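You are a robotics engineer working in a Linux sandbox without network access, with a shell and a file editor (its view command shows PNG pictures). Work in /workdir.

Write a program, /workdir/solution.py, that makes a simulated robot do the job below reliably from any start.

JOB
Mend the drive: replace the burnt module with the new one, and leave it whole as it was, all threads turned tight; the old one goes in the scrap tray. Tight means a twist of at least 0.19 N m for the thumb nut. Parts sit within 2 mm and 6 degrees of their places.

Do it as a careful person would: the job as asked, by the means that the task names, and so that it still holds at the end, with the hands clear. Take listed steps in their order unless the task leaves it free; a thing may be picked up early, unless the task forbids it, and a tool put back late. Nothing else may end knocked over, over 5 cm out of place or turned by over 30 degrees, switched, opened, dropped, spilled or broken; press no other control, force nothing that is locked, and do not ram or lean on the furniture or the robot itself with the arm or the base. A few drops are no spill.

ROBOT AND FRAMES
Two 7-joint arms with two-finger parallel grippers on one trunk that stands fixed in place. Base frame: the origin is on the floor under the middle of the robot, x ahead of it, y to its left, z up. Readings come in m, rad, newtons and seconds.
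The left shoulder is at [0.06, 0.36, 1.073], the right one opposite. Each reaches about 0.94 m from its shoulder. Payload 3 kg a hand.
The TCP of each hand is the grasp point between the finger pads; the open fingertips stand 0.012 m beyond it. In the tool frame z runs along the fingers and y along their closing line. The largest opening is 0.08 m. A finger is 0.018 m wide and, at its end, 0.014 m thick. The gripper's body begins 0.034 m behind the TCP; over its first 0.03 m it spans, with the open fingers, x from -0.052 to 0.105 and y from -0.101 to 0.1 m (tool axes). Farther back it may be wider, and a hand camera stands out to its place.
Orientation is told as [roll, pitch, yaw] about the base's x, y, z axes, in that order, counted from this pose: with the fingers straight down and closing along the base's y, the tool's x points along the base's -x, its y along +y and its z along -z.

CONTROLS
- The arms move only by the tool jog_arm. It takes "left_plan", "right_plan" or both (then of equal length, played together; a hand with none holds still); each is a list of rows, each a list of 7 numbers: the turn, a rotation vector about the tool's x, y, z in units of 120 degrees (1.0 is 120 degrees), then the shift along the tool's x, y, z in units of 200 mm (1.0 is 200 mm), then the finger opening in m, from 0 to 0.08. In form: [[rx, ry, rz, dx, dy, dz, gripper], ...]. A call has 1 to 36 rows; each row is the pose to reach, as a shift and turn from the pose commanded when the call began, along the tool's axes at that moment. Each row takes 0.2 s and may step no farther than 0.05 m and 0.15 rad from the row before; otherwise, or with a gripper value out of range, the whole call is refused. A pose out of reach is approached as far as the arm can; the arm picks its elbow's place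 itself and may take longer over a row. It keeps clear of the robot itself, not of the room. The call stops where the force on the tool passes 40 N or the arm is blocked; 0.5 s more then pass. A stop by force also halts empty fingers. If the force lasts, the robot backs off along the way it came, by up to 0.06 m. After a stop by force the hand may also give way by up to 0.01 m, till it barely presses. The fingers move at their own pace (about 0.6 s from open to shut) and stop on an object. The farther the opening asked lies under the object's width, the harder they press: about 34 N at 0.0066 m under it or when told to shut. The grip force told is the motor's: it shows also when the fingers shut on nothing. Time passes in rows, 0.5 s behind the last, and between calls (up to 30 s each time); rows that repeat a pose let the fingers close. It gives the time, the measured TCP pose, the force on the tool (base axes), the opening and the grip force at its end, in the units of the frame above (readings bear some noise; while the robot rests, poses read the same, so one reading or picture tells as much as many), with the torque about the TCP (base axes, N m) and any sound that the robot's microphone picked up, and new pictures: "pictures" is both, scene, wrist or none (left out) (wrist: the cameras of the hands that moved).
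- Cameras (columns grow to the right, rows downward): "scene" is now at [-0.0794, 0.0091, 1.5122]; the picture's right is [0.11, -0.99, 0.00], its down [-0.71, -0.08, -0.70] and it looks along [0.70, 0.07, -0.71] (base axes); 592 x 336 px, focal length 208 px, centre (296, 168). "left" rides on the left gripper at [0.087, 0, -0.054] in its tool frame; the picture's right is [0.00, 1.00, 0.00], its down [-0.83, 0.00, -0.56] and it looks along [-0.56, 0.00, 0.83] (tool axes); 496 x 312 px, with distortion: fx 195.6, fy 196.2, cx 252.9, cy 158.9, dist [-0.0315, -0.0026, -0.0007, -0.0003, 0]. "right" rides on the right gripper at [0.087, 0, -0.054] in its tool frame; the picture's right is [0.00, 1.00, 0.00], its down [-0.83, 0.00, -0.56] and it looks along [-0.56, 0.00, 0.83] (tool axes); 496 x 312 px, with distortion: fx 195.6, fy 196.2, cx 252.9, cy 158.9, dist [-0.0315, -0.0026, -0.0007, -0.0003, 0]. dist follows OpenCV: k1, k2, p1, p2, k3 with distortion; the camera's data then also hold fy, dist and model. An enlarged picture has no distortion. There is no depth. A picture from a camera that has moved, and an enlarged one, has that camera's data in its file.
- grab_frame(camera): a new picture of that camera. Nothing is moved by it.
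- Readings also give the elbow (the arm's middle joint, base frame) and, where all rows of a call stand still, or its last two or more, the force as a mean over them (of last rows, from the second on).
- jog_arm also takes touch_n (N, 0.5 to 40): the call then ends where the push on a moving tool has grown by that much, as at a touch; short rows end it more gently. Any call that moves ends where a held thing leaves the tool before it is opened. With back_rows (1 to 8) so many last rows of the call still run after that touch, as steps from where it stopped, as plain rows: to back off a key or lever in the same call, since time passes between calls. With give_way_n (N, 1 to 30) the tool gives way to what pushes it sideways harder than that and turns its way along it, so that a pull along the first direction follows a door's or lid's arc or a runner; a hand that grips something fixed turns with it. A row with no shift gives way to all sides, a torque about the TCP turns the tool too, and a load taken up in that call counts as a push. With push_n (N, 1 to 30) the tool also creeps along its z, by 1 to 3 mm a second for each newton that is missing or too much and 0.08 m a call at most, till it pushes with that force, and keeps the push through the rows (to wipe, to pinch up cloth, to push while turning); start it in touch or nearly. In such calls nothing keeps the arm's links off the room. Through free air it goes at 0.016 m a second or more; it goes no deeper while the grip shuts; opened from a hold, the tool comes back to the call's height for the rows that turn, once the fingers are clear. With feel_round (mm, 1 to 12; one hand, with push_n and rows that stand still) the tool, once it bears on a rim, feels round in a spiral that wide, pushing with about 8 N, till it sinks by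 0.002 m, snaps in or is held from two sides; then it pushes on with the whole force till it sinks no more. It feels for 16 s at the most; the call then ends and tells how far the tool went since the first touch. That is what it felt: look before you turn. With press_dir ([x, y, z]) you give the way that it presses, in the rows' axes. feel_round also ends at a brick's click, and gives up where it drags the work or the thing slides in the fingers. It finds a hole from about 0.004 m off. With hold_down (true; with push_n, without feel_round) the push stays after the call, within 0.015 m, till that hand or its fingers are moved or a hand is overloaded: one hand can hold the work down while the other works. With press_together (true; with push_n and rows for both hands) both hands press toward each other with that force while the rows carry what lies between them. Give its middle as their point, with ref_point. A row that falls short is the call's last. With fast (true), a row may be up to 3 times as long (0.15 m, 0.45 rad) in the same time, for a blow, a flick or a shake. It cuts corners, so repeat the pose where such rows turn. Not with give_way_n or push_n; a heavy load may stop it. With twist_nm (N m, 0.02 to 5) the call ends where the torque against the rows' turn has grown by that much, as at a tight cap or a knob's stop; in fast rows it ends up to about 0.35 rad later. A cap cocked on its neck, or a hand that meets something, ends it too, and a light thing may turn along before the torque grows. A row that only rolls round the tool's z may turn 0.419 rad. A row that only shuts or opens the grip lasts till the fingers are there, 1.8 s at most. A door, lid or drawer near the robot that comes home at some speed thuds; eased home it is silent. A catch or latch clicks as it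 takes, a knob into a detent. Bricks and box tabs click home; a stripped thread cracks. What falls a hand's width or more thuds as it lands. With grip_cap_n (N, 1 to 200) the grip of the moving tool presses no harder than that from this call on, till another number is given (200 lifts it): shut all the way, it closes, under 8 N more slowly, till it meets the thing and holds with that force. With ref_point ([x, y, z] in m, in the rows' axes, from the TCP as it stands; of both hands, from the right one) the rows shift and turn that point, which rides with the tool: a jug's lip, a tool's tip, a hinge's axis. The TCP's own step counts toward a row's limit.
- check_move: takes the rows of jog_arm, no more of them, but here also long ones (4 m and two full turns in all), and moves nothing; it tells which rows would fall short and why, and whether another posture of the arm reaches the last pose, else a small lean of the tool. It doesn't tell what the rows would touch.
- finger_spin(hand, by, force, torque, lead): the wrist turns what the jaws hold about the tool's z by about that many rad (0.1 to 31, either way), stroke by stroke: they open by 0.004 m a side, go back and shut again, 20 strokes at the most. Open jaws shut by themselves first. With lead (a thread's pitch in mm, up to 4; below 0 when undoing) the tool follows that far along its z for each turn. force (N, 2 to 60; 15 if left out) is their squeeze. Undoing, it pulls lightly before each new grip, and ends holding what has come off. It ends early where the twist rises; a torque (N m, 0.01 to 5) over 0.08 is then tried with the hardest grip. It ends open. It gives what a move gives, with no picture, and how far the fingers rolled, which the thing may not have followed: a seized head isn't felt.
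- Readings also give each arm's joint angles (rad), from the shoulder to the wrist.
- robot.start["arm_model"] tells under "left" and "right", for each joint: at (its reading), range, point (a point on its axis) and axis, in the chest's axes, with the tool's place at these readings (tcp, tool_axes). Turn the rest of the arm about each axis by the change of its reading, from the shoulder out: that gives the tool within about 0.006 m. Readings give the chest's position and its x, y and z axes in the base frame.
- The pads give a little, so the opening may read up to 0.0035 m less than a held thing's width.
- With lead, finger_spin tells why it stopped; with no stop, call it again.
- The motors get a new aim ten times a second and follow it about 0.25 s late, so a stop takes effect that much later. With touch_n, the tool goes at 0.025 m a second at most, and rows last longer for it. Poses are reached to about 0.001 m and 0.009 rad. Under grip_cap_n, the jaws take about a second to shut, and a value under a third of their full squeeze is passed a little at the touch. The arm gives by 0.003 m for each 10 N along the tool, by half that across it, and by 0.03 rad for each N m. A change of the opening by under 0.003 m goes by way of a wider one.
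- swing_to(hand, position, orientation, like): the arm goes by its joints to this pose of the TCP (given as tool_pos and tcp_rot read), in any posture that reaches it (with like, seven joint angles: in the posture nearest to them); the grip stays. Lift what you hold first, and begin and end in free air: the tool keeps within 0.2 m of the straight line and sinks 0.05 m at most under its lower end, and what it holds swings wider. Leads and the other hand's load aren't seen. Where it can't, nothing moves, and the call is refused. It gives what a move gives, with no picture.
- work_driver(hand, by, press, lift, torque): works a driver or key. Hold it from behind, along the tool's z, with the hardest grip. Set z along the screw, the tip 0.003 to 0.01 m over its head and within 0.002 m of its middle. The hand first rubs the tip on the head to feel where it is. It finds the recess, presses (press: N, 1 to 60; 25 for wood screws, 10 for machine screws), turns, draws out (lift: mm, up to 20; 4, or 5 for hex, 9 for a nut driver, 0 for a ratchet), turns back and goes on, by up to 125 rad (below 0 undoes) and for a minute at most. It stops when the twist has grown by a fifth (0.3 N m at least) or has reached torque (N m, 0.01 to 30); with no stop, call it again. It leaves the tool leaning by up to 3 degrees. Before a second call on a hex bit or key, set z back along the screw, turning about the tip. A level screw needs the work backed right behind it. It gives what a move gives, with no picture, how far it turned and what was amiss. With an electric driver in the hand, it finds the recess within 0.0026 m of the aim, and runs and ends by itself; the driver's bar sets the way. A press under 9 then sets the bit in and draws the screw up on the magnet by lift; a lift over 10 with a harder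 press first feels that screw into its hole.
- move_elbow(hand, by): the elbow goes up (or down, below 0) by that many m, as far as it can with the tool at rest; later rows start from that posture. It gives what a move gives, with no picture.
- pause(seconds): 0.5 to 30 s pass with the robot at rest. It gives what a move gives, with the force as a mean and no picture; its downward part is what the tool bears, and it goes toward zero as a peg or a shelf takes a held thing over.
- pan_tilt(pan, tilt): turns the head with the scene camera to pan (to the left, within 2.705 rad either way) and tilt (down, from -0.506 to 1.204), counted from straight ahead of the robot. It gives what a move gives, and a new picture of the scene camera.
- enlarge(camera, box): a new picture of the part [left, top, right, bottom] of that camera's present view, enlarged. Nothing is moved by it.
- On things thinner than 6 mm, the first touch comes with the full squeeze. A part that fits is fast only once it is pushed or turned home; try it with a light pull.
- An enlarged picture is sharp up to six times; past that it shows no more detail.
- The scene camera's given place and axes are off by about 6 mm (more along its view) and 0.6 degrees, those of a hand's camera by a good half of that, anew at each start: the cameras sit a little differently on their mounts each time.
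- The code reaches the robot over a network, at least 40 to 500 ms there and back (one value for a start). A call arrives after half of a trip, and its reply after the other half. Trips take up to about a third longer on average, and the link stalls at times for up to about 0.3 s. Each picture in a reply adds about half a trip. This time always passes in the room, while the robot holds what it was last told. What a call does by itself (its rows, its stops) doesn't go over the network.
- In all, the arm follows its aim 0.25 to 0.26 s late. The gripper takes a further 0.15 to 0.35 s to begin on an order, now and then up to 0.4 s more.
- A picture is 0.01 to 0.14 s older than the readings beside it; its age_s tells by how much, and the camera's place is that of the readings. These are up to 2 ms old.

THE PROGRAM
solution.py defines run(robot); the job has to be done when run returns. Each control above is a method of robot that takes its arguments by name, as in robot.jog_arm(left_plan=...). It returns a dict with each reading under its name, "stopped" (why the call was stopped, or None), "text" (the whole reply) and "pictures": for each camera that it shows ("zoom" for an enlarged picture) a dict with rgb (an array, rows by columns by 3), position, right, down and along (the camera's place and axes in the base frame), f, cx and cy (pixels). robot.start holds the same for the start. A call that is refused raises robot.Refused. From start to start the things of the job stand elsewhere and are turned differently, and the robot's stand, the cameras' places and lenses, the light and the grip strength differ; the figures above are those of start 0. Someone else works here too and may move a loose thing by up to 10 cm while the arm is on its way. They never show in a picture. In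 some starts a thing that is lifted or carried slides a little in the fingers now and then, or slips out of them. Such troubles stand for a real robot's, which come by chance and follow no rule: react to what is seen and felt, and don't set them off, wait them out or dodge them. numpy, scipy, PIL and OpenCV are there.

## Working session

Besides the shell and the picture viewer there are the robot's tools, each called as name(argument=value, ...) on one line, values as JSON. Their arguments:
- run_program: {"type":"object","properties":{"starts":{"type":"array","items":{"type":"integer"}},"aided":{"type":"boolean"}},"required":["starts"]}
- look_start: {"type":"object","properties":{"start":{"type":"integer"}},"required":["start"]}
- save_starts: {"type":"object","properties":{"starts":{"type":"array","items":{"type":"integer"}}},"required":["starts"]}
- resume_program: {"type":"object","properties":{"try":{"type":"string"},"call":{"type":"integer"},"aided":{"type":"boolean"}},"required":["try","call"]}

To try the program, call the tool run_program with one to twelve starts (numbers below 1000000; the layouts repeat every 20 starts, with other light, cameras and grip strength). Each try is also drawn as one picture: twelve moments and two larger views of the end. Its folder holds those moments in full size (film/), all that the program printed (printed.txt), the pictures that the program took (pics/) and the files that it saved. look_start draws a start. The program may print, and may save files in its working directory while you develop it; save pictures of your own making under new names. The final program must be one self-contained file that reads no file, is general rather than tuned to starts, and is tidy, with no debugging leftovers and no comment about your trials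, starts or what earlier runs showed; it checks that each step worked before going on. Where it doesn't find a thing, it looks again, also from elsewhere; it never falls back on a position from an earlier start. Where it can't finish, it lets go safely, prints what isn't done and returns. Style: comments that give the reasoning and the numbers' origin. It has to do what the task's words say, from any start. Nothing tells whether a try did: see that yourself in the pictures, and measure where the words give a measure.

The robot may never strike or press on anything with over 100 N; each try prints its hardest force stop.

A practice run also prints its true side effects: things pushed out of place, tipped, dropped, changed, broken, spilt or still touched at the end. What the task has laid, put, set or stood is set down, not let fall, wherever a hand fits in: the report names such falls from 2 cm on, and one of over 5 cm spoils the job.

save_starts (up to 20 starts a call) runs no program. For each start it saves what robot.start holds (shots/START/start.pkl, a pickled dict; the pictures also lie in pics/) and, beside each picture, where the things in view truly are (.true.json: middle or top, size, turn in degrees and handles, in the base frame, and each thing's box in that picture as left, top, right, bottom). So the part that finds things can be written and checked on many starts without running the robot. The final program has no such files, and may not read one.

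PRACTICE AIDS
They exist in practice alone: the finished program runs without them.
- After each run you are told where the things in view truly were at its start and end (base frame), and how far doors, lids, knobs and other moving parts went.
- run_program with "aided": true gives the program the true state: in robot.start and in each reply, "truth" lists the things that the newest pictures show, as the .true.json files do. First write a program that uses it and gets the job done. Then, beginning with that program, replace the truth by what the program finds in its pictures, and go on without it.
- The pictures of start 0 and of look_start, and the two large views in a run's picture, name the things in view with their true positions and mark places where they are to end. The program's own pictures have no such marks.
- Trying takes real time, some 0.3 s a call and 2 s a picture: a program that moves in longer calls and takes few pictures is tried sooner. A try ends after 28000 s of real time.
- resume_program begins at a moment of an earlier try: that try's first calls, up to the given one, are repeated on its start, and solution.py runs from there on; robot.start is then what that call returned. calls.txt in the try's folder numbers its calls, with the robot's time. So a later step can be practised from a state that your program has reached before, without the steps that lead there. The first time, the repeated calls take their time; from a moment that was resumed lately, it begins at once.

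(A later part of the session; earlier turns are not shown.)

View /workdir/v/scenes0.png

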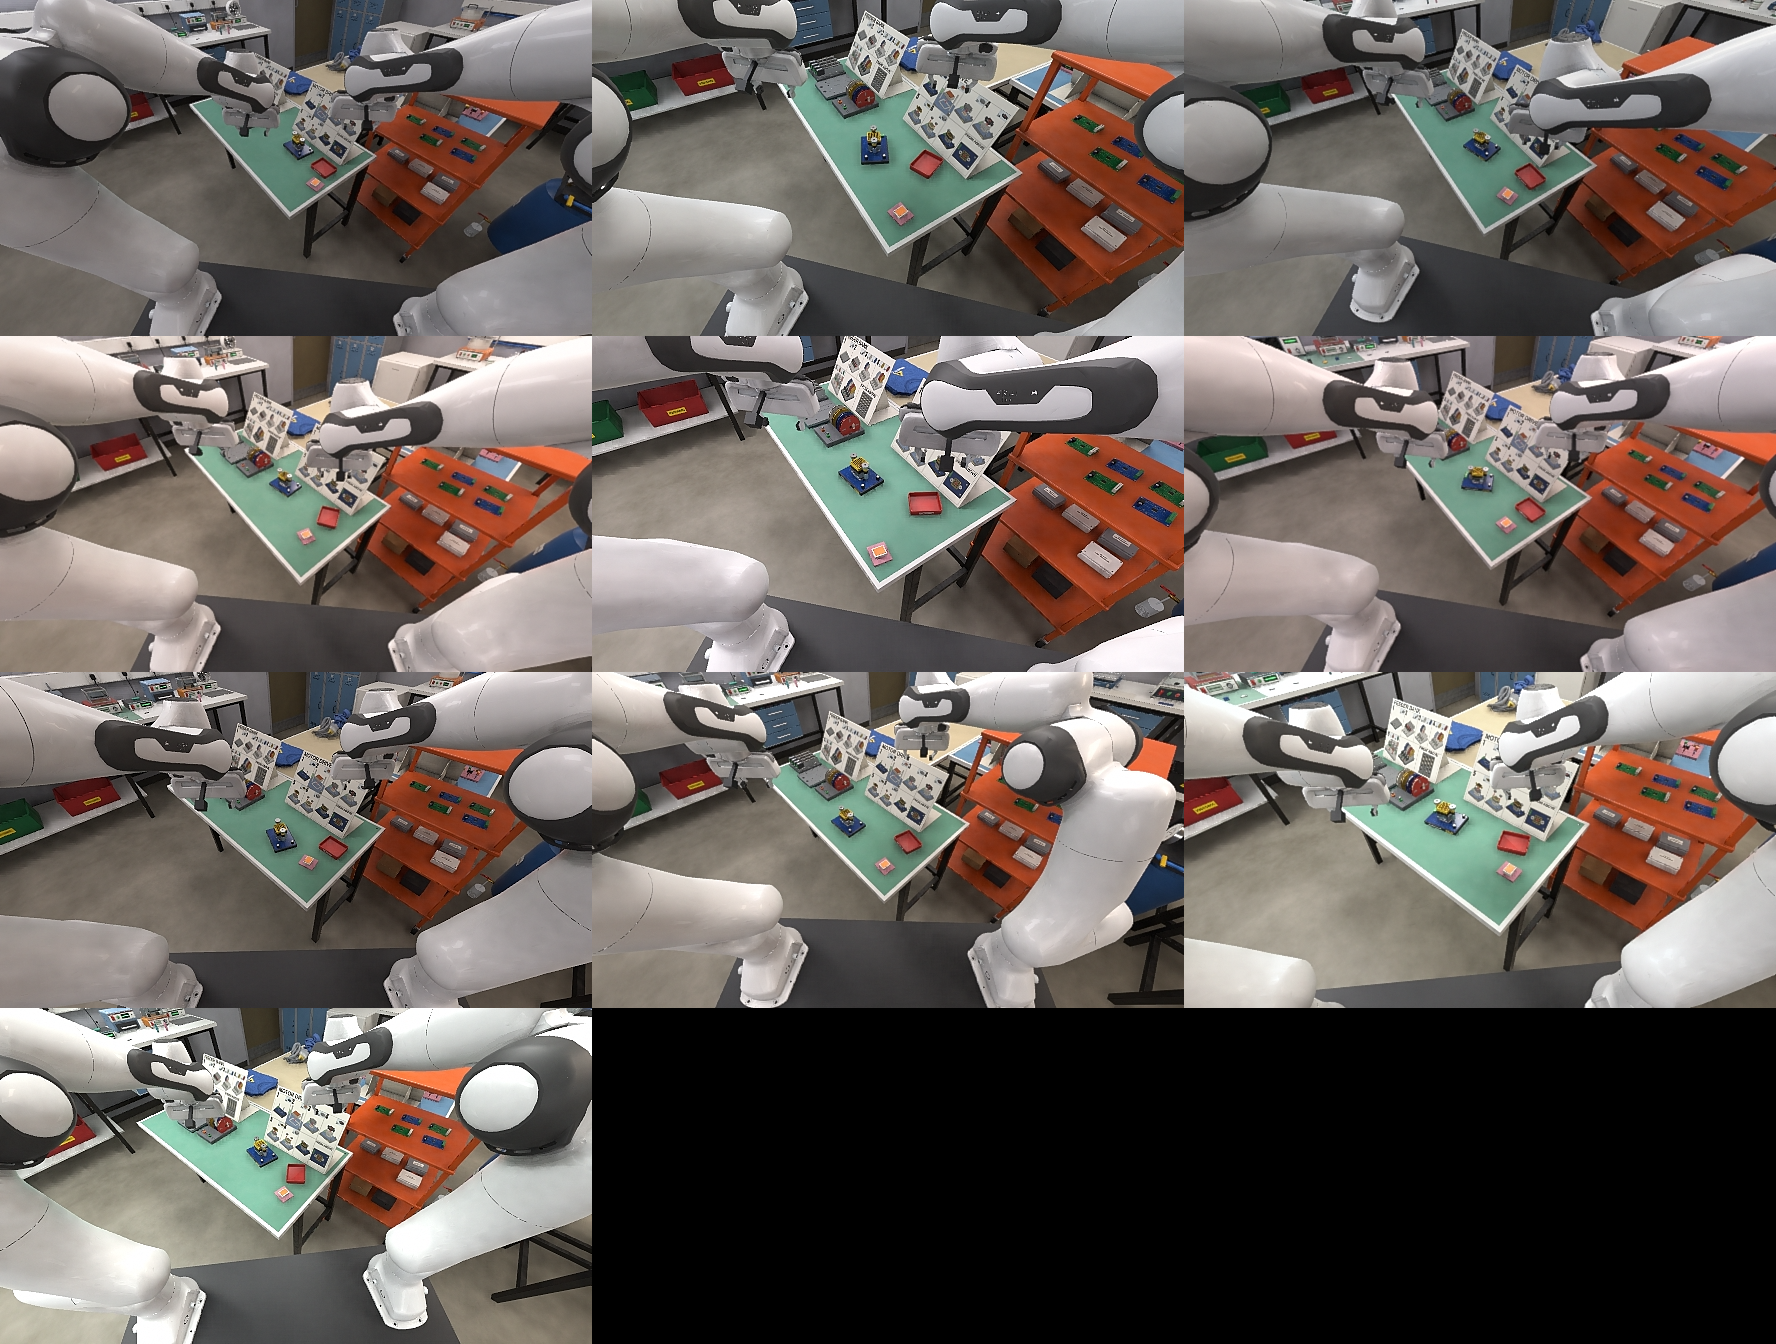

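```bash
cd /workdir; mkdir -p dev; cat > dev/lib0.py <<'E'
import numpy as np, cv2, pickle, json, time
from scipy.spatial.transform import Rotation as Rot
R0=np.diag([-1.,1.,-1.])
def rot_of(rpy): return Rot.from_euler('xyz',rpy).as_matrix()@R0
def down(yaw): return rot_of([0,0,yaw])
class Arm:
    def __init__(s,robot,side):
        s.robot=robot; s.side=side; s.last=robot.start
        s.p=np.array(robot.start[side+'_tool_pos']); s.R=rot_of(robot.start[side+'_tcp_rot']); s.g=min(0.08,robot.start[side+'_finger_gap'])
    def meas(s,r=None):
        r=r or s.last
        return np.array(r[s.side+'_tool_pos']),rot_of(r[s.side+'_tcp_rot'])
    def rows(s,p,R,g,step=0.04,astep=0.13,hold=0):
        d=s.R.T@(np.asarray(p)-s.p); rv=Rot.from_matrix(s.R.T@R).as_rotvec()
        n=max(1,int(np.ceil(max(np.linalg.norm(d)/step,np.linalg.norm(rv)/astep))))
        rows=[list(rv*k/n/np.radians(120))+list(d*k/n/0.2)+[g] for k in range(1,n+1)]
        return rows+[rows[-1]]*hold
    def go(s,p=None,R=None,g=None,step=0.04,astep=0.13,hold=0,**kw):
        p=s.p if p is None else np.asarray(p,float); R=s.R if R is None else R; g=s.g if g is None else g
        rows=s.rows(p,R,g,step,astep,hold)
        if len(rows)>36:
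            rv=Rot.from_matrix(s.R.T@R).as_rotvec()
            s.go((s.p+p)/2,s.R@Rot.from_rotvec(rv/2).as_matrix(),g,step,astep)
            return s.go(p,R,g,step,astep,hold,**kw)
        r=s.robot.jog_arm(**{s.side+'_plan':[[float(x) for x in q] for q in rows]},**kw)
        s.last=r; s.g=g
        if r['stopped']:
            print('STOPPED',r['stopped']); s.p,s.R=s.meas()
        else: s.p,s.R=p,R
        return r
    def sync(s,r):
        s.last=r; s.p,s.R=s.meas(); return r
    def show(s,tag=''):
        r=s.last; k=s.side
        print(tag,'t',r['time_s'],'cmd',np.round(s.p,4),'pos',r[k+'_tool_pos'],'rot',r[k+'_tcp_rot'],'F',r[k+'_ft_force'],'T',r[k+'_torque'],'gap',r[k+'_finger_gap'],r[k+'_gripper_force'],'stop',r['stopped'])
def save(name,pic,extra=None):
    cv2.imwrite(name+'.png',np.ascontiguousarray(pic['rgb'][:,:,::-1]))
    pickle.dump(dict(pic,extra=extra),open(name+'.pkl','wb'))
def thing(r,name,i=0):
    T=r['truth']
    if isinstance(T,dict): T=T['things']
    return [t for t in T if t['name']==name and 'centre' in t][i]
E
cat > dev/e1.py <<'E'
def run(robot):
    print(robot.start['truth'])
    L=Arm(robot,'left'); Rr=Arm(robot,'right')
    D=thing(robot.start,'motor drive'); c=np.array(D['centre'])
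    lf=thing(robot.start,'motor drive leaflet')
    Rr.go([0.35,-0.45,1.15]); Rr.show()
    L.go([0.35,0.5,1.15]); L.show()
    r=robot.pan_tilt(pan=-0.05,tilt=0.65); print(r['text'])
    p=r['pictures']['scene']
    q=np.array(lf['centre'])-p['position']; u=p['cx']+p['f']*(q@p['right'])/(q@p['along']); v=p['cy']+p['f']*(q@p['down'])/(q@p['along'])
    r=robot.enlarge(camera='scene',box=[int(u-70),int(v-55),int(u+70),int(v+55)]); print(r['text'],r.keys()); save('leaf_s',r['pictures']['zoom'])
    # leaflet with the left hand's camera
    lc=np.array(lf['centre']); n=np.array([-np.sqrt(.5),np.sqrt(.5),0])
    R=Rot.from_euler('z',-np.pi/4).as_matrix()@Rot.from_euler('y',-0.4).as_matrix()@R0
    L.go(lc+n*0.17+[0,0,0.17],R); L.show()
    r=robot.grab_frame(camera='left'); save('leaf_l',r['pictures']['left']); print(r['text'])
    for i,b in enumerate([[90,40,260,180],[240,40,410,180],[90,140,260,280],[240,140,410,280]]):
        r=robot.enlarge(camera='left',box=b); save(f'leaf_l{i}',r['pictures']['zoom'])
    print({k:v for k,v in r['pictures']['zoom'].items() if k!='rgb'},r['pictures']['zoom']['rgb'].shape)
    yaw=np.radians(D['yaw'])
    for i,y in enumerate([yaw+np.pi,yaw+np.pi/2]):
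        R=down(y)
        L.go(c+[0,0,0.11],R); L.show()
        r=robot.grab_frame(camera='left'); save(f'drive{i}',r['pictures']['left'])
        r=robot.enlarge(camera='left',box=[150,60,360,240]); save(f'drive{i}z',r['pictures']['zoom'])
        print(r.get('truth'))
E
cat dev/lib0.py dev/e1.py > solution.py
```

```text
(no output)
```

run_program(starts=[1], aided=true)

```text
start 1: the program ran to its end; ended at 17 s after 16 calls; force stops 0; side effects: none; picture: runs/003_start1/film.png
truly, at the start (base frame, m): motor drive middle [0.649, 0.241, 0.787], turned -163.0 degrees; new module middle [0.38, 0.078, 0.755], turned -38.0 degrees; drive heat sink middle [0.649, 0.24, 0.786], turned -163.0 degrees; drive fan middle [0.649, 0.24, 0.805], turned -163.0 degrees; finger guard middle [0.649, 0.241, 0.818], turned -163.0 degrees; thumb nut middle [0.683, 0.251, 0.83], turned -163.0 degrees; thumb nut middle [0.615, 0.23, 0.83], turned -163.0 degrees; scrap tray top [0.617, 0.023, 0.744], turned -25.0 degrees; motor drive leaflet middle [0.798, -0.049, 0.873], turned -135.0 degrees; scrap tray middle [0.617, 0.023, 0.752], turned -25.0 degrees; spares plate middle [0.38, 0.078, 0.744], turned -128.0 degrees
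truly, at the end (base frame, m): motor drive middle [0.649, 0.241, 0.787], turned -163.0 degrees; new module middle [0.38, 0.078, 0.755], turned -38.0 degrees; drive heat sink middle [0.649, 0.24, 0.786], turned -163.0 degrees; drive fan middle [0.649, 0.24, 0.805], turned -163.0 degrees; finger guard middle [0.649, 0.241, 0.818], turned -163.0 degrees; thumb nut middle [0.683, 0.251, 0.83], turned -163.0 degrees; thumb nut middle [0.615, 0.23, 0.83], turned -163.0 degrees; burnt module middle [0.649, 0.24, 0.767], turned -163.0 degrees; scrap tray top [0.617, 0.023, 0.744], turned -25.0 degrees; scrap tray middle [0.617, 0.023, 0.752], turned -25.0 degrees; mini reel middle [0.919, 0.355, 0.793], turned -135.0 degrees; placer nozzle middle [0.868, 0.442, 0.769], turned -135.0 degrees; motor drive leaflet middle [0.798, -0.049, 0.873], turned -135.0 degrees; mini reel middle [0.943, 0.379, 0.793], turned -135.0 degrees; spares plate middle [0.38, 0.078, 0.744], turned -128.0 degrees; reel stand middle [0.933, 0.413, 0.751], turned -135.0 degrees
[0.904, 0.479, 0.769], 'size': [0.016, 0.016, 0.032], 'yaw': -135.0, 'tilt': 0, 'foot_top_z': [0.753, 0.785]}]
 t 16.4 cmd [0.649 0.241 0.897] pos [0.6493, 0.2408, 0.8967] rot [-0.003, -0.003, -1.28] F [0.8, 0.1, 0.1] T [0.0, 0.01, 0.02] gap 0.0799 0.0 stop None
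[{'name': 'motor drive', 'centre': [0.649, 0.241, 0.787], 'size': [0.15, 0.11, 0.094], 'yaw': -163.0, 'tilt': 0, 'foot_top_z': [0.74, 0.833]}, {'name': 'new module', 'centre': [0.38, 0.078, 0.755], 'size': [0.04, 0.032, 0.014], 'yaw': -38.0, 'tilt': 0, 'foot_top_z': [0.748, 0.762]}, {'name': 'drive heat sink', 'centre': [0.649, 0.24, 0.786], 'size': [0.088, 0.05, 0.024], 'yaw': -163.0, 'tilt': 0, 'foot_top_z': [0.774, 0.798]}, {'name': 'drive fan', 'centre': [0.649, 0.24, 0.805], 'size': [0.088, 0.05, 0.015], 'yaw': -163.0, 'tilt': 0, 'foot_top_z': [0.798, 0.813]}, {'name': 'finger guard', 'centre': [0.649, 0.241, 0.818], 'size': [0.088, 0.05, 0.01], 'yaw': -163.0, 'tilt': 0, 'foot_top_z': [0.813, 0.823]}, {'name': 'thumb nut', 'centre': [0.683, 0.251, 0.83], 'size': [0.026, 0.026, 0.015], 'yaw': -163.0, 'tilt': 0, 'foot_top_z': [0.823, 0.838]}, {'name': 'thumb nut', 'centre': [0.615, 0.23, 0.83], 'size': [0.026, 0.026, 0.015], 'yaw': -163.0, 'tilt': 0, 'foot_top_z': [0.823, 0.838]}, {'name': 'scrap tray', 'top': [0.617, 0.023, 0.744], 'size': [0.1, 0.08], 'yaw': -25.0}, {'name': 'scrap tray', 'centre': [0.617, 0.023, 0.752], 'size': [0.11, 0.09, 0.025], 'yaw': -25.0, 'tilt': 0, 'foot_top_z': [0.74, 0.765]}, {'name': 'mini reel', 'centre': [0.919, 0.355, 0.793], 'size': [0.011, 0.1, 0.1], 'yaw': -135.0, 'tilt': 1, 'foot_top_z': [0.742, 0.844]}, {'name': 'placer nozzle', 'centre': [0.868, 0.442, 0.769], 'size': [0.016, 0.016, 0.032], 'yaw': -135.0, 'tilt': 0, 'foot_top_z': [0.753, 0.785]}, {'name': 'motor drive leaflet', 'centre': [0.798, -0.049, 0.873], 'size': [0.42, 0.193, 0.265], 'yaw': -135.0, 'tilt': 0, 'foot_top_z': [0.74, 1.005]}, {'name': 'mini reel', 'centre': [0.943, 0.379, 0.793], 'size': [0.011, 0.1, 0.1], 'yaw': -135.0, 'tilt': 1, 'foot_top_z': [0.742, 0.844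]}, {'name': 'spares plate', 'centre': [0.38, 0.078, 0.744], 'size': [0.07, 0.06, 0.008], 'yaw': -128.0, 'tilt': 0, 'foot_top_z': [0.74, 0.748]}, {'name': 'reel stand', 'centre': [0.933, 0.413, 0.751], 'size': [0.136, 0.186, 0.023], 'yaw': -135.0, 'tilt': 0, 'foot_top_z': [0.74, 0.763]}, {'name': 'placer nozzle', 'centre': [0.904, 0.479, 0.769], 'size': [0.016, 0.016, 0.032], 'yaw': -135.0, 'tilt': 0, 'foot_top_z': [0.753, 0.785]}]
```

```bash
cd /workdir; ls -R runs/003_start1 | head -80; cut -c1-400 runs/003_start1/printed.txt | head -90; cat runs/003_start1/calls.txt | cut -c1-200
```

```text
runs/003_start1:
calls.txt
drive0.pkl
drive0.png
drive0z.pkl
drive0z.png
drive1.pkl
drive1.png
drive1z.pkl
drive1z.png
film
film.png
leaf_l.pkl
leaf_l.png
leaf_l0.pkl
leaf_l0.png
leaf_l1.pkl
leaf_l1.png
leaf_l2.pkl
leaf_l2.png
leaf_l3.pkl
leaf_l3.png
leaf_s.pkl
leaf_s.png
pics
printed.txt
solution.py

runs/003_start1/film:
00_0s.png
01_0s.png
02_5s.png
03_5s.png
04_5s.png
05_6s.png
06_6s.png
07_13s.png
08_13s.png
09_13s.png
10_17s.png
11_17s.png

runs/003_start1/pics:
000_left.json
000_left.png
000_right.json
000_right.png
000_scene.json
000_scene.png
004_scene.json
004_scene.png
005_zoom.json
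005_zoom.png
007_left.json
007_left.png
008_zoom.json
008_zoom.png
009_zoom.json
009_zoom.png
010_zoom.json
010_zoom.png
011_zoom.json
011_zoom.png
014_left.json
014_left.png
015_zoom.json
015_zoom.png
017_left.json
017_left.png
018_zoom.json
018_zoom.png
[{'name': 'motor drive', 'centre': [0.649, 0.241, 0.787], 'size': [0.15, 0.11, 0.094], 'yaw': -163.0, 'tilt': 0, 'foot_top_z': [0.74, 0.833]}, {'name': 'new module', 'centre': [0.38, 0.078, 0.755], 'size': [0.04, 0.032, 0.014], 'yaw': -38.0, 'tilt': 0, 'foot_top_z': [0.748, 0.762]}, {'name': 'drive heat sink', 'centre': [0.649, 0.24, 0.786], 'size': [0.088, 0.05, 0.024], 'yaw': -163.0, 'tilt': 0, 
 t 3.9 cmd [ 0.35 -0.45  1.15] pos [0.3501, -0.4501, 1.1506] rot [0.0, 0.0, 0.0] F [-0.4, -0.2, 0.3] T [-0.02, 0.0, 0.0] gap 0.08 0.1 stop None
 t 5.1 cmd [0.35 0.5  1.15] pos [0.3502, 0.4997, 1.1494] rot [-0.002, -0.003, -0.002] F [0.1, -0.5, -0.1] T [-0.02, 0.01, 0.0] gap 0.0799 0.1 stop None
time_s: 6.3
left_tool_pos: [0.3503, 0.4998, 1.1494]
left_tcp_rot: [0.0, 0.0, 0.0]
left_ft_force: [-0.6, -0.2, -0.4]
left_torque: [0.0, -0.01, 0.0]
left_finger_gap: 0.0799
left_gripper_force: 0.1
left_joint angles: [-0.244, -0.771, -0.159, 2.548, -0.113, 1.361, -0.335]
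left_elbow: [-0.0997, 0.3328, 1.354]
right_tool_pos: [0.3501, -0.45, 1.1506]
right_tcp_rot: [0.0, 0.0, 0.0]
right_ft_force: [0.1, 0.5, -0.1]
right_torque: [0.02, -0.01, -0.01]
right_finger_gap: 0.08
right_gripper_force: 0.0
right_joint angles: [0.138, -0.881, -0.325, 2.576, -0.251, 1.424, -0.035]
right_elbow: [-0.1273, -0.409, 1.3315]
chest position: [0.0001, -0.0, 1.0731]
chest axes: [[1.0, 0.0, 0.0], [0.0, 1.0, 0.0], [0.0, 0.0, 1.0]]
head pan, tilt: [-0.049, 0.649]
3.05 times; it has an f, cx and cy of its own dict_keys(['stopped', 'text', '3.05 times; it has an f, cx and cy of its own', 'truth', 'pictures'])
 t 9.9 cmd [0.6778 0.0712 1.043 ] pos [0.6783, 0.07, 1.0426] rot [-0.004, -0.394, -0.786] F [0.0, 0.1, 1.4] T [-0.02, 0.01, 0.0] gap 0.0799 0.1 stop None
taken
{'position': array([0.6073, 0.1415, 1.0576]), 'right': array([ 0.7058,  0.7084, -0.0033]), 'down': array([ 0.3877, -0.3824,  0.8387]), 'along': array([ 0.5928, -0.5932, -0.5445]), 'f': 420.0, 'cx': 86.1, 'cy': 41.2, 'age_s': 0.032} (312, 496, 3)
 t 12.8 cmd [0.649 0.241 0.897] pos [0.6492, 0.2404, 0.8966] rot [0.0, 0.002, 0.3] F [-0.5, -0.3, 0.4] T [-0.01, -0.02, -0.04] gap 0.0799 0.1 stop None
[{'name': 'motor drive', 'centre': [0.649, 0.241, 0.787], 'size': [0.15, 0.11, 0.094], 'yaw': -163.0, 'tilt': 0, 'foot_top_z': [0.74, 0.833]}, {'name': 'new module', 'centre': [0.38, 0.078, 0.755], 'size': [0.04, 0.032, 0.014], 'yaw': -38.0, 'tilt': 0, 'foot_top_z': [0.748, 0.762]}, {'name': 'drive heat sink', 'centre': [0.649, 0.24, 0.786], 'size': [0.088, 0.05, 0.024], 'yaw': -163.0, 'tilt': 0, 
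 t 16.4 cmd [0.649 0.241 0.897] pos [0.6493, 0.2408, 0.8967] rot [-0.003, -0.003, -1.28] F [0.8, 0.1, 0.1] T [0.0, 0.01, 0.02] gap 0.0799 0.0 stop None
[{'name': 'motor drive', 'centre': [0.649, 0.241, 0.787], 'size': [0.15, 0.11, 0.094], 'yaw': -163.0, 'tilt': 0, 'foot_top_z': [0.74, 0.833]}, {'name': 'new module', 'centre': [0.38, 0.078, 0.755], 'size': [0.04, 0.032, 0.014], 'yaw': -38.0, 'tilt': 0, 'foot_top_z': [0.748, 0.762]}, {'name': 'drive heat sink', 'centre': [0.649, 0.24, 0.786], 'size': [0.088, 0.05, 0.024], 'yaw': -163.0, 'tilt': 0, 
1 3.9 s jog_arm
2 5.1 s jog_arm
3 6.3 s pan_tilt
4 6.4 s enlarge
5 9.9 s jog_arm
6 9.9 s grab_frame
7 10.1 s enlarge
8 10.2 s enlarge
9 10.3 s enlarge
10 10.4 s enlarge
11 12.8 s jog_arm
12 12.9 s grab_frame
13 13.1 s enlarge
14 16.4 s jog_arm
15 16.5 s grab_frame
16 16.6 s enlarge
```

```bash
cd /workdir; cat > mont.py <<'E'
import sys,cv2,numpy as np
out=sys.argv[1]; cols=int(sys.argv[2]); sc=float(sys.argv[3]); fs=sys.argv[4:]
ims=[cv2.imread(f) for f in fs]
ims=[cv2.resize(i,None,fx=sc,fy=sc,interpolation=cv2.INTER_CUBIC if sc>1 else cv2.INTER_AREA) for i in ims]
h=max(i.shape[0] for i in ims); w=max(i.shape[1] for i in ims)
rows=(len(ims)+cols-1)//cols
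M=np.zeros((rows*h,cols*w,3),np.uint8)
for k,i in enumerate(ims):
    M[k//cols*h:k//cols*h+i.shape[0],k%cols*w:k%cols*w+i.shape[1]]=i
    cv2.putText(M,fs[k].split('/')[-1][:-4],(k%cols*w+3,k//cols*h+12),0,0.4,(0,255,255),1)
cv2.imwrite(out,M)
E
R=runs/003_start1; python3 mont.py v/a.png 2 1.6 $R/leaf_l{0,1,2,3}.png $R/leaf_l.png $R/leaf_s.png; python3 mont.py v/b.png 2 1.6 $R/drive{0,0z,1,1z}.png
```

```text
(no output)
```

View /workdir/v/a.png

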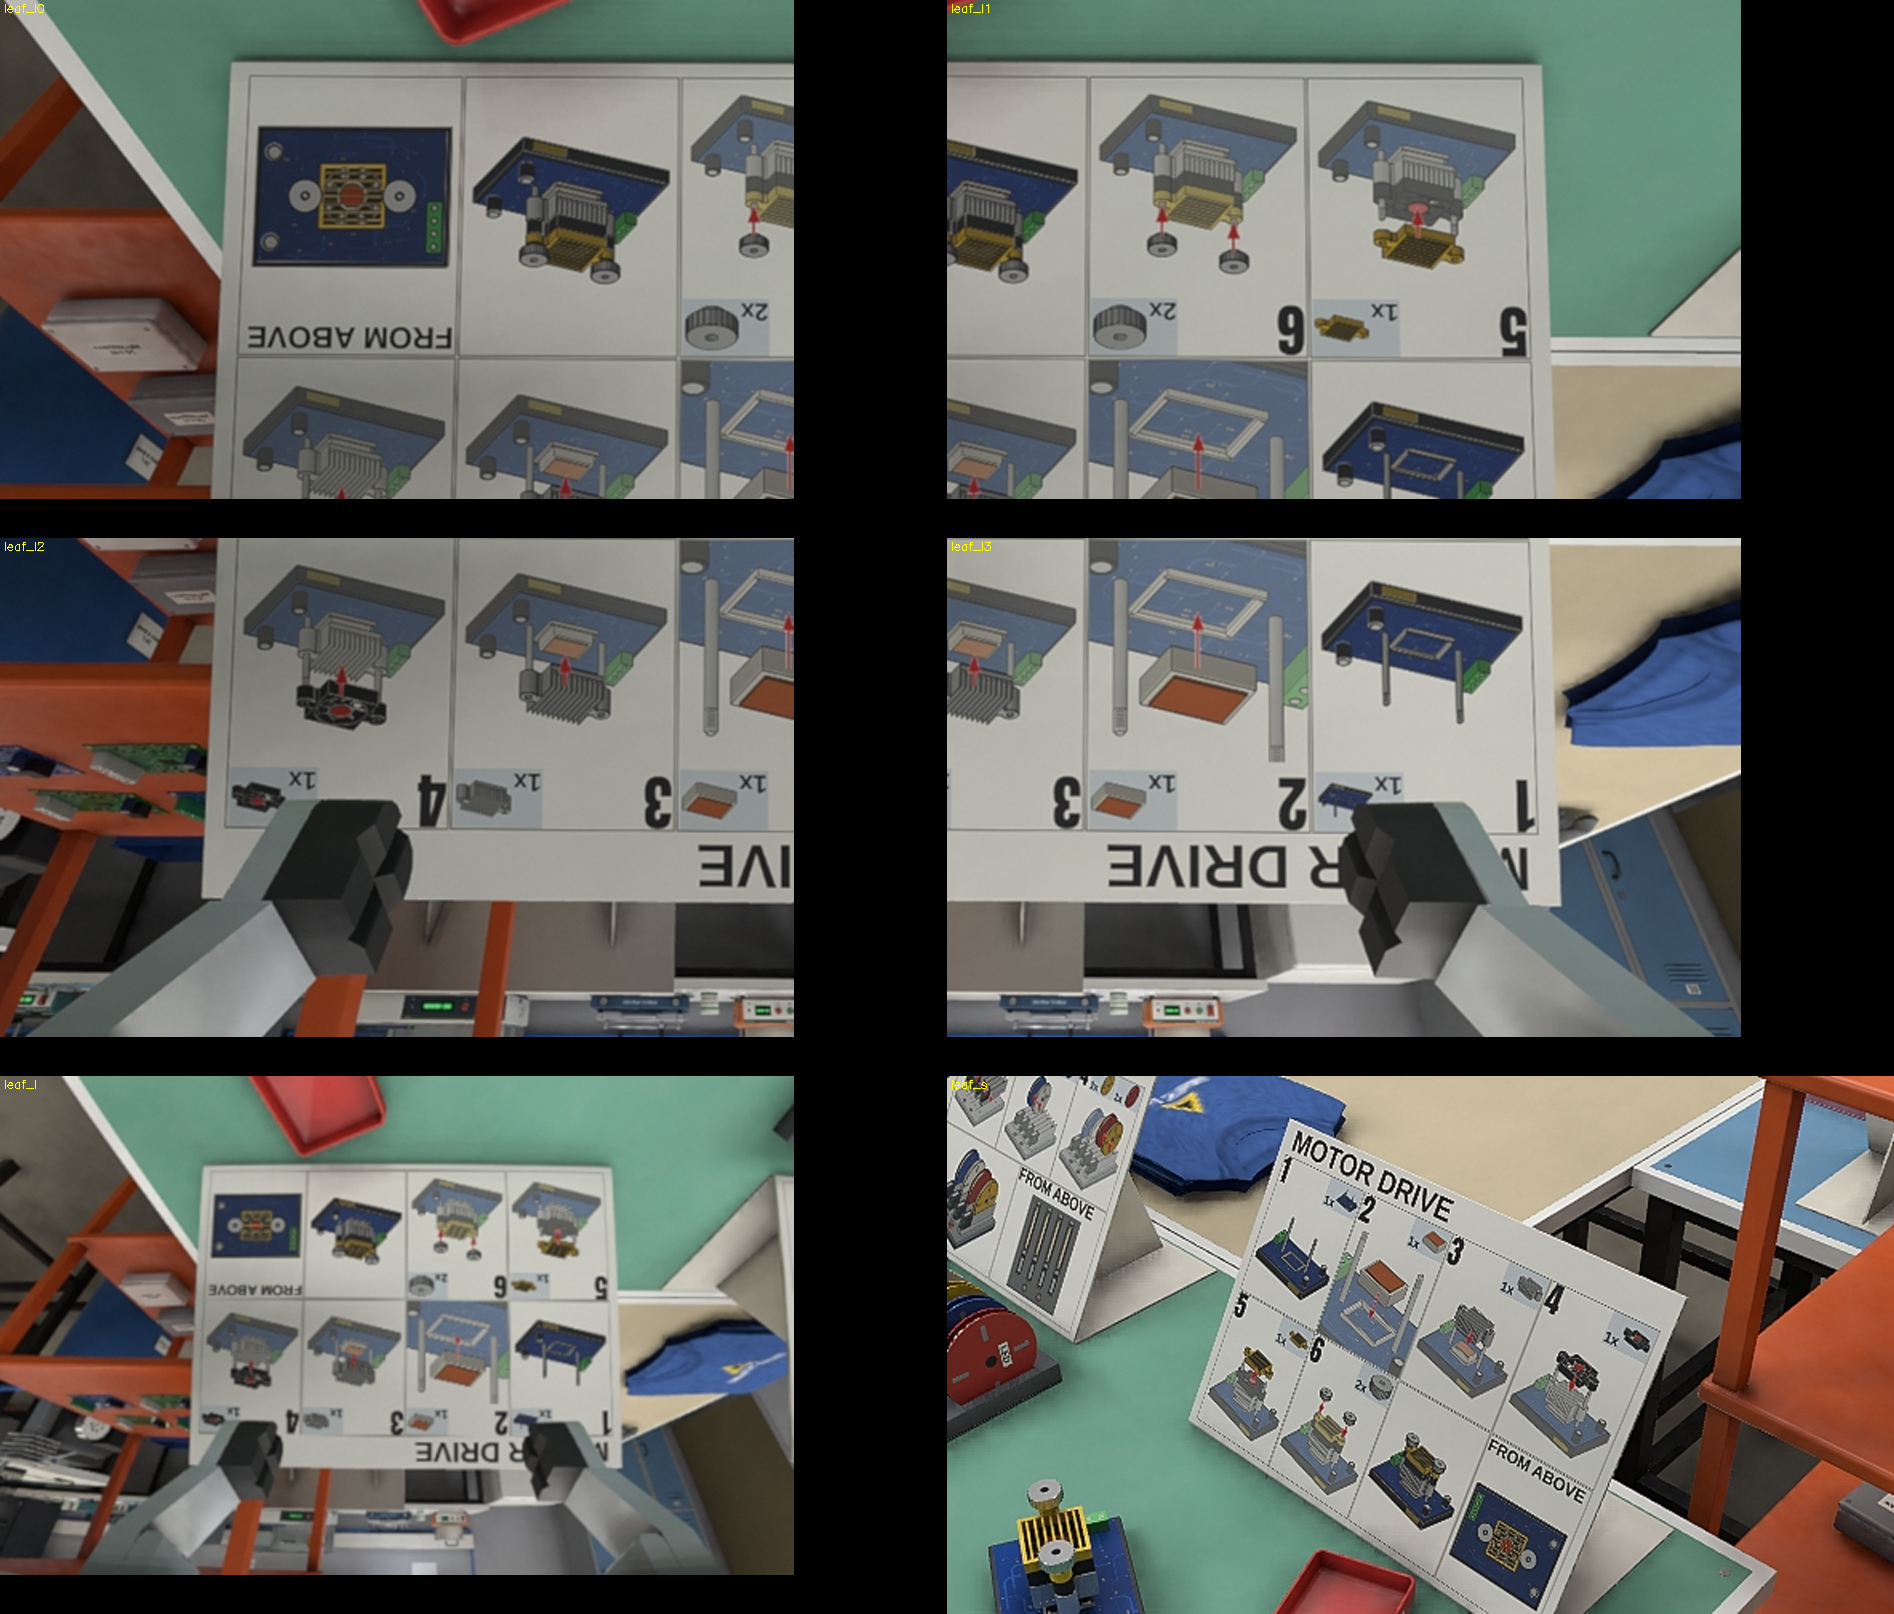

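View /workdir/v/b.png

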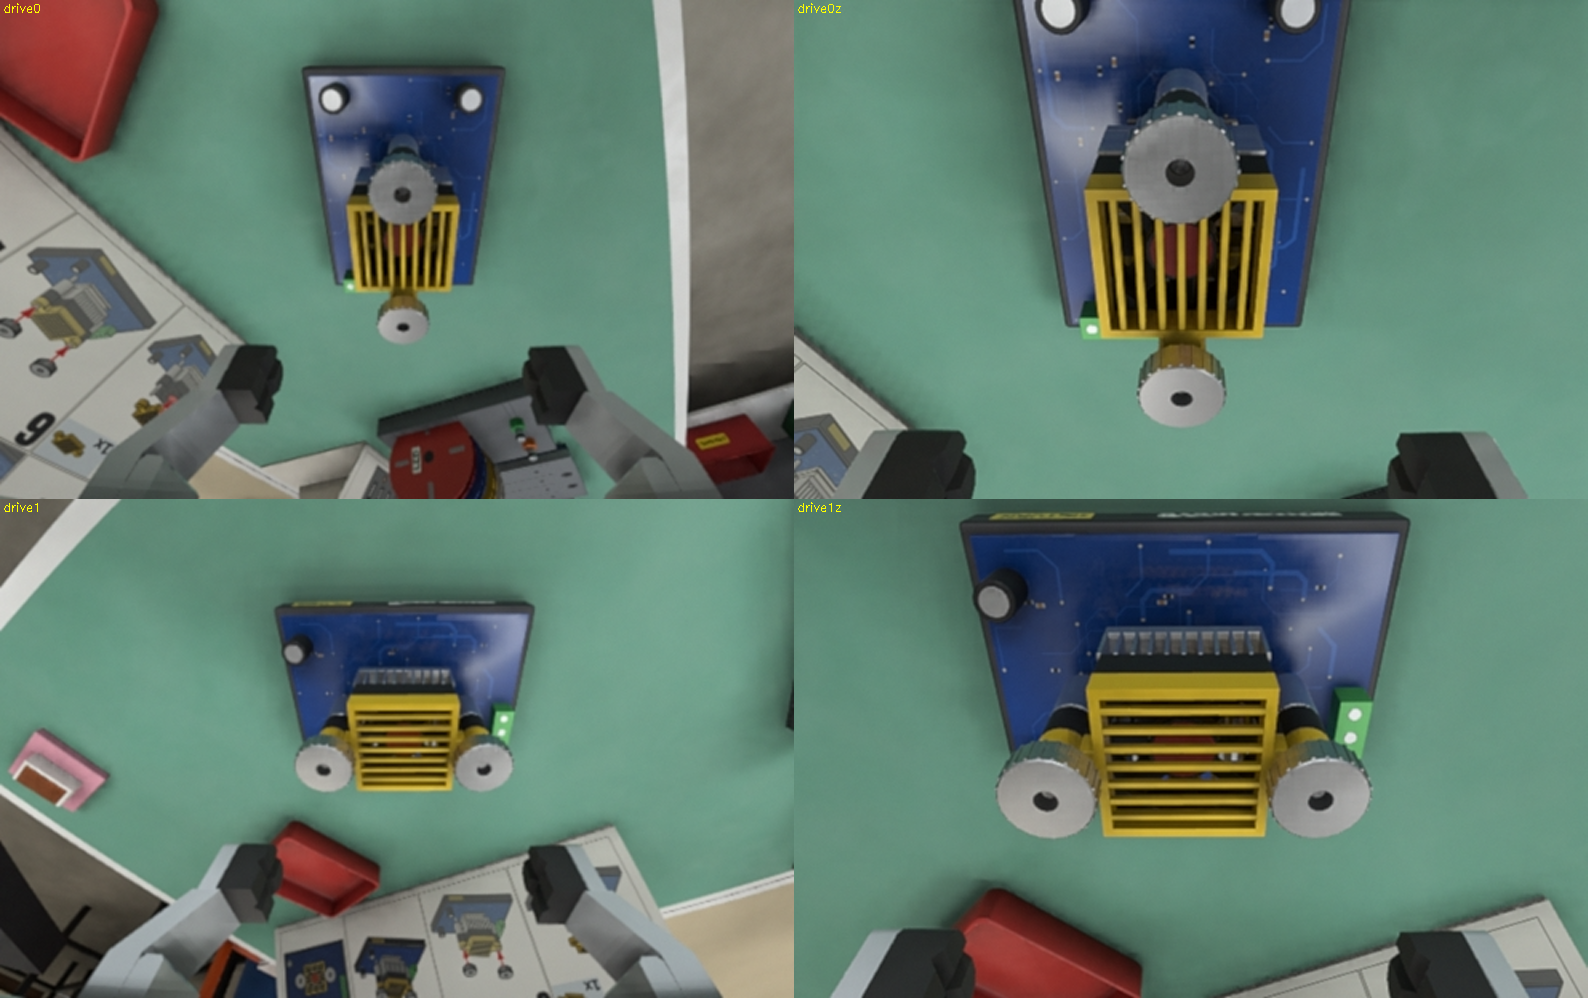

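```bash
cd /workdir; cat >> dev/lib0.py <<'E'
def proj(pic,P):
    q=np.asarray(P,float)-pic['position']; x=(q@pic['right'])/(q@pic['along']); y=(q@pic['down'])/(q@pic['along'])
    if 'dist' in pic:
        k1,k2,p1,p2,k3=pic['dist']; r2=x*x+y*y; k=1+k1*r2+k2*r2*r2
        x,y=x*k+2*p1*x*y+p2*(r2+2*x*x),y*k+p1*(r2+2*y*y)+2*p2*x*y
    return np.array([pic['cx']+pic['f']*x,pic['cy']+pic.get('fy',pic['f'])*y])
CAM_P=np.array([0.087,0,-0.054]); CAM_R=np.array([[0,1,0],[-0.8275,0,-0.5616],[-0.5616,0,0.8275]])
def zoom(arm,P,mag,name):
    p,R=arm.meas()
    pic=dict(position=p+R@CAM_P,right=R@CAM_R[0],down=R@CAM_R[1],along=R@CAM_R[2],f=195.6,cx=252.9,cy=158.9)
    u,v=proj(pic,P); w,h=248/mag,156/mag
    u=np.clip(u,w,496-w); v=np.clip(v,h,312-h)
    r=arm.robot.enlarge(camera=arm.side,box=[int(round(u-w)),int(round(v-h)),int(round(u+w)),int(round(v+h))])
    save(name,r['pictures']['zoom'],dict(p=p,R=R,truth=r.get('truth')))
    return r
def short(r):
    return '\n'.join(l for l in r['text'].split('\n') if not l.startswith(('right_','chest','head','left_elbow')))
def tr(r,names=('motor drive','new module','drive heat sink','drive fan','finger guard','thumb nut','burnt module')):
    for t in r['truth']:
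        if t['name'] in names: print('   ',t['name'],t['centre'],t['yaw'],t['tilt'],t['foot_top_z'])
E
cat > dev/e2.py <<'E'
def run(robot):
    L=Arm(robot,'left'); Rr=Arm(robot,'right')
    D=thing(robot.start,'motor drive'); c=np.array(D['centre'])
    M=thing(robot.start,'new module'); m=np.array(M['centre'])
    Rr.go([0.35,-0.35,1.15])
    yaw=np.radians(D['yaw'])
    for i in range(2):
        L.go(m+[0,0,0.15],down(np.radians(M['yaw'])+i*np.pi/2))
        L.go(m+[0,0,0.05])
        zoom(L,m,3,f'mod{i}')
    L.go(m+[0,0,0.15])
    nuts=[np.array(thing(robot.start,'thumb nut',i)['centre']) for i in range(2)]
    n=nuts[1]
    L.go(n+[0,0,0.08],down(-0.8),g=0.045)
    zoom(L,n,4,'nut0')
    L.go(n+[0,0,0.007]); L.show()
    zoom(L,n,3,'nut1')
    r=L.go(g=0.0,grip_cap_n=20,hold=2); print(short(r))
    zoom(L,n,3,'nut2')
    r=robot.finger_spin(hand='left',by=-6.28,force=20,torque=0.5,lead=-1.0); print(short(r)); L.sync(r)
    r=zoom(L,n,3,'nut3'); tr(r)
    r=robot.finger_spin(hand='left',by=-6.28,force=20,torque=0.5,lead=-1.0); print(short(r)); L.sync(r)
    r=zoom(L,n,3,'nut4'); tr(r)
E
cat dev/lib0.py dev/e2.py > solution.py
```

```text
(no output)
```

run_program(starts=[1], aided=true)

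```text
start 1: the program ran to its end; ended at 94 s after 18 calls; force stops 0; side effects: none; picture: runs/004_start1/film.png
truly, at the start (base frame, m): motor drive middle [0.649, 0.241, 0.787], turned -163.0 degrees; new module middle [0.38, 0.078, 0.755], turned -38.0 degrees; drive heat sink middle [0.649, 0.24, 0.786], turned -163.0 degrees; drive fan middle [0.649, 0.24, 0.805], turned -163.0 degrees; finger guard middle [0.649, 0.241, 0.818], turned -163.0 degrees; thumb nut middle [0.683, 0.251, 0.83], turned -163.0 degrees; thumb nut middle [0.615, 0.23, 0.83], turned -163.0 degrees; scrap tray top [0.617, 0.023, 0.744], turned -25.0 degrees; motor drive leaflet middle [0.798, -0.049, 0.873], turned -135.0 degrees; scrap tray middle [0.617, 0.023, 0.752], turned -25.0 degrees; spares plate middle [0.38, 0.078, 0.744], turned -128.0 degrees
truly, at the end (base frame, m): motor drive middle [0.649, 0.241, 0.787], turned -163.0 degrees; new module middle [0.38, 0.078, 0.755], turned -38.0 degrees; drive heat sink middle [0.649, 0.241, 0.786], turned -163.0 degrees; drive fan middle [0.649, 0.241, 0.805], turned -163.0 degrees; finger guard middle [0.648, 0.24, 0.818], turned -163.0 degrees; thumb nut middle [0.683, 0.251, 0.83], turned -163.0 degrees; thumb nut middle [0.614, 0.23, 0.832], turned 156.0 degrees; scrap tray top [0.617, 0.023, 0.744], turned -25.0 degrees; scrap tray middle [0.617, 0.023, 0.752], turned -25.0 degrees; spares plate middle [0.38, 0.078, 0.744], turned -128.0 degrees; motor drive leaflet middle [0.798, -0.049, 0.873], turned -135.0 degrees; mini reel middle [0.919, 0.355, 0.793], turned -135.0 degrees; placer nozzle middle [0.868, 0.442, 0.769], turned -135.0 degrees; mini reel middle [0.943, 0.379, 0.793],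 turned -135.0 degrees; reel stand middle [0.933, 0.413, 0.751], turned -135.0 degrees; placer nozzle middle [0.904, 0.479, 0.769], turned -135.0 degrees
 t 17.2 cmd [0.615 0.23  0.837] pos [0.6148, 0.2301, 0.8379] rot [0.002, 0.0, -0.798] F [0.3, -0.1, 1.8] T [0.0, 0.0, 0.0] gap 0.045 0.1 stop None
time_s: 19.7
left_tool_pos: [0.614, 0.2306, 0.8369]
left_tcp_rot: [0.002, 0.0, -0.8]
left_ft_force: [0.0, 0.6, -0.5]
left_mean force: [0.24, 0.15, 0.01]
left_torque: [0.0, -0.01, -0.09]
left_finger_gap: 0.0243
left_gripper_force: 18.7
left_joint angles: [0.086, 0.436, 0.14, 2.149, -0.112, 0.562, -0.492]
left joints allow a turn about the tool's z of: [3.665, -3.316]
time_s: 56.1
left_tool_pos: [0.6144, 0.23, 0.8379]
left_tcp_rot: [0.001, 0.0, -0.803]
left_ft_force: [-0.1, 0.3, -0.4]
left_mean force: [-0.14, 0.05, 0.03]
left_torque: [0.0, 0.0, 0.03]
left_finger_gap: 0.0378
left_gripper_force: 0.0
left_joint angles: [0.229, 0.429, 0.002, 2.149, -0.005, 0.562, -0.569]
fingers rolled: -6.283
strokes: 4
    motor drive [0.649, 0.241, 0.787] -163.0 0 [0.74, 0.833]
    new module [0.38, 0.078, 0.755] -38.0 0 [0.748, 0.762]
    drive heat sink [0.649, 0.241, 0.786] -163.0 0 [0.774, 0.798]
    drive fan [0.649, 0.241, 0.805] -163.0 0 [0.798, 0.813]
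    finger guard [0.648, 0.24, 0.818] -163.0 0 [0.813, 0.823]
    thumb nut [0.683, 0.251, 0.83] -163.0 0 [0.823, 0.838]
    thumb nut [0.614, 0.23, 0.831] 156.0 0 [0.824, 0.839]
time_s: 93.4
left_tool_pos: [0.6147, 0.2299, 0.8396]
left_tcp_rot: [0.005, 0.003, -0.803]
left_ft_force: [-0.2, 0.0, -0.2]
left_mean force: [0.04, -0.2, -0.11]
left_torque: [0.0, 0.0, 0.0]
left_finger_gap: 0.0378
left_gripper_force: 0.1
left_joint angles: [0.251, 0.428, -0.019, 2.149, 0.003, 0.565, -0.572]
fingers rolled: -6.283
strokes: 4
    motor drive [0.649, 0.241, 0.787] -163.0 0 [0.74, 0.833]
    new module [0.38, 0.078, 0.755] -38.0 0 [0.748, 0.762]
    drive heat sink [0.649, 0.241, 0.786] -163.0 0 [0.774, 0.798]
    drive fan [0.649, 0.241, 0.805] -163.0 0 [0.798, 0.813]
    finger guard [0.648, 0.24, 0.818] -163.0 0 [0.813, 0.823]
    thumb nut [0.683, 0.251, 0.83] -163.0 0 [0.823, 0.838]
    thumb nut [0.614, 0.23, 0.832] 156.0 0 [0.825, 0.84]
```

```bash
cd /workdir; R=runs/004_start1; python3 mont.py v/a.png 3 1.2 $R/mod{0,1}.png $R/nut{0,1,2,3,4}.png
```

```text
(no output)
```

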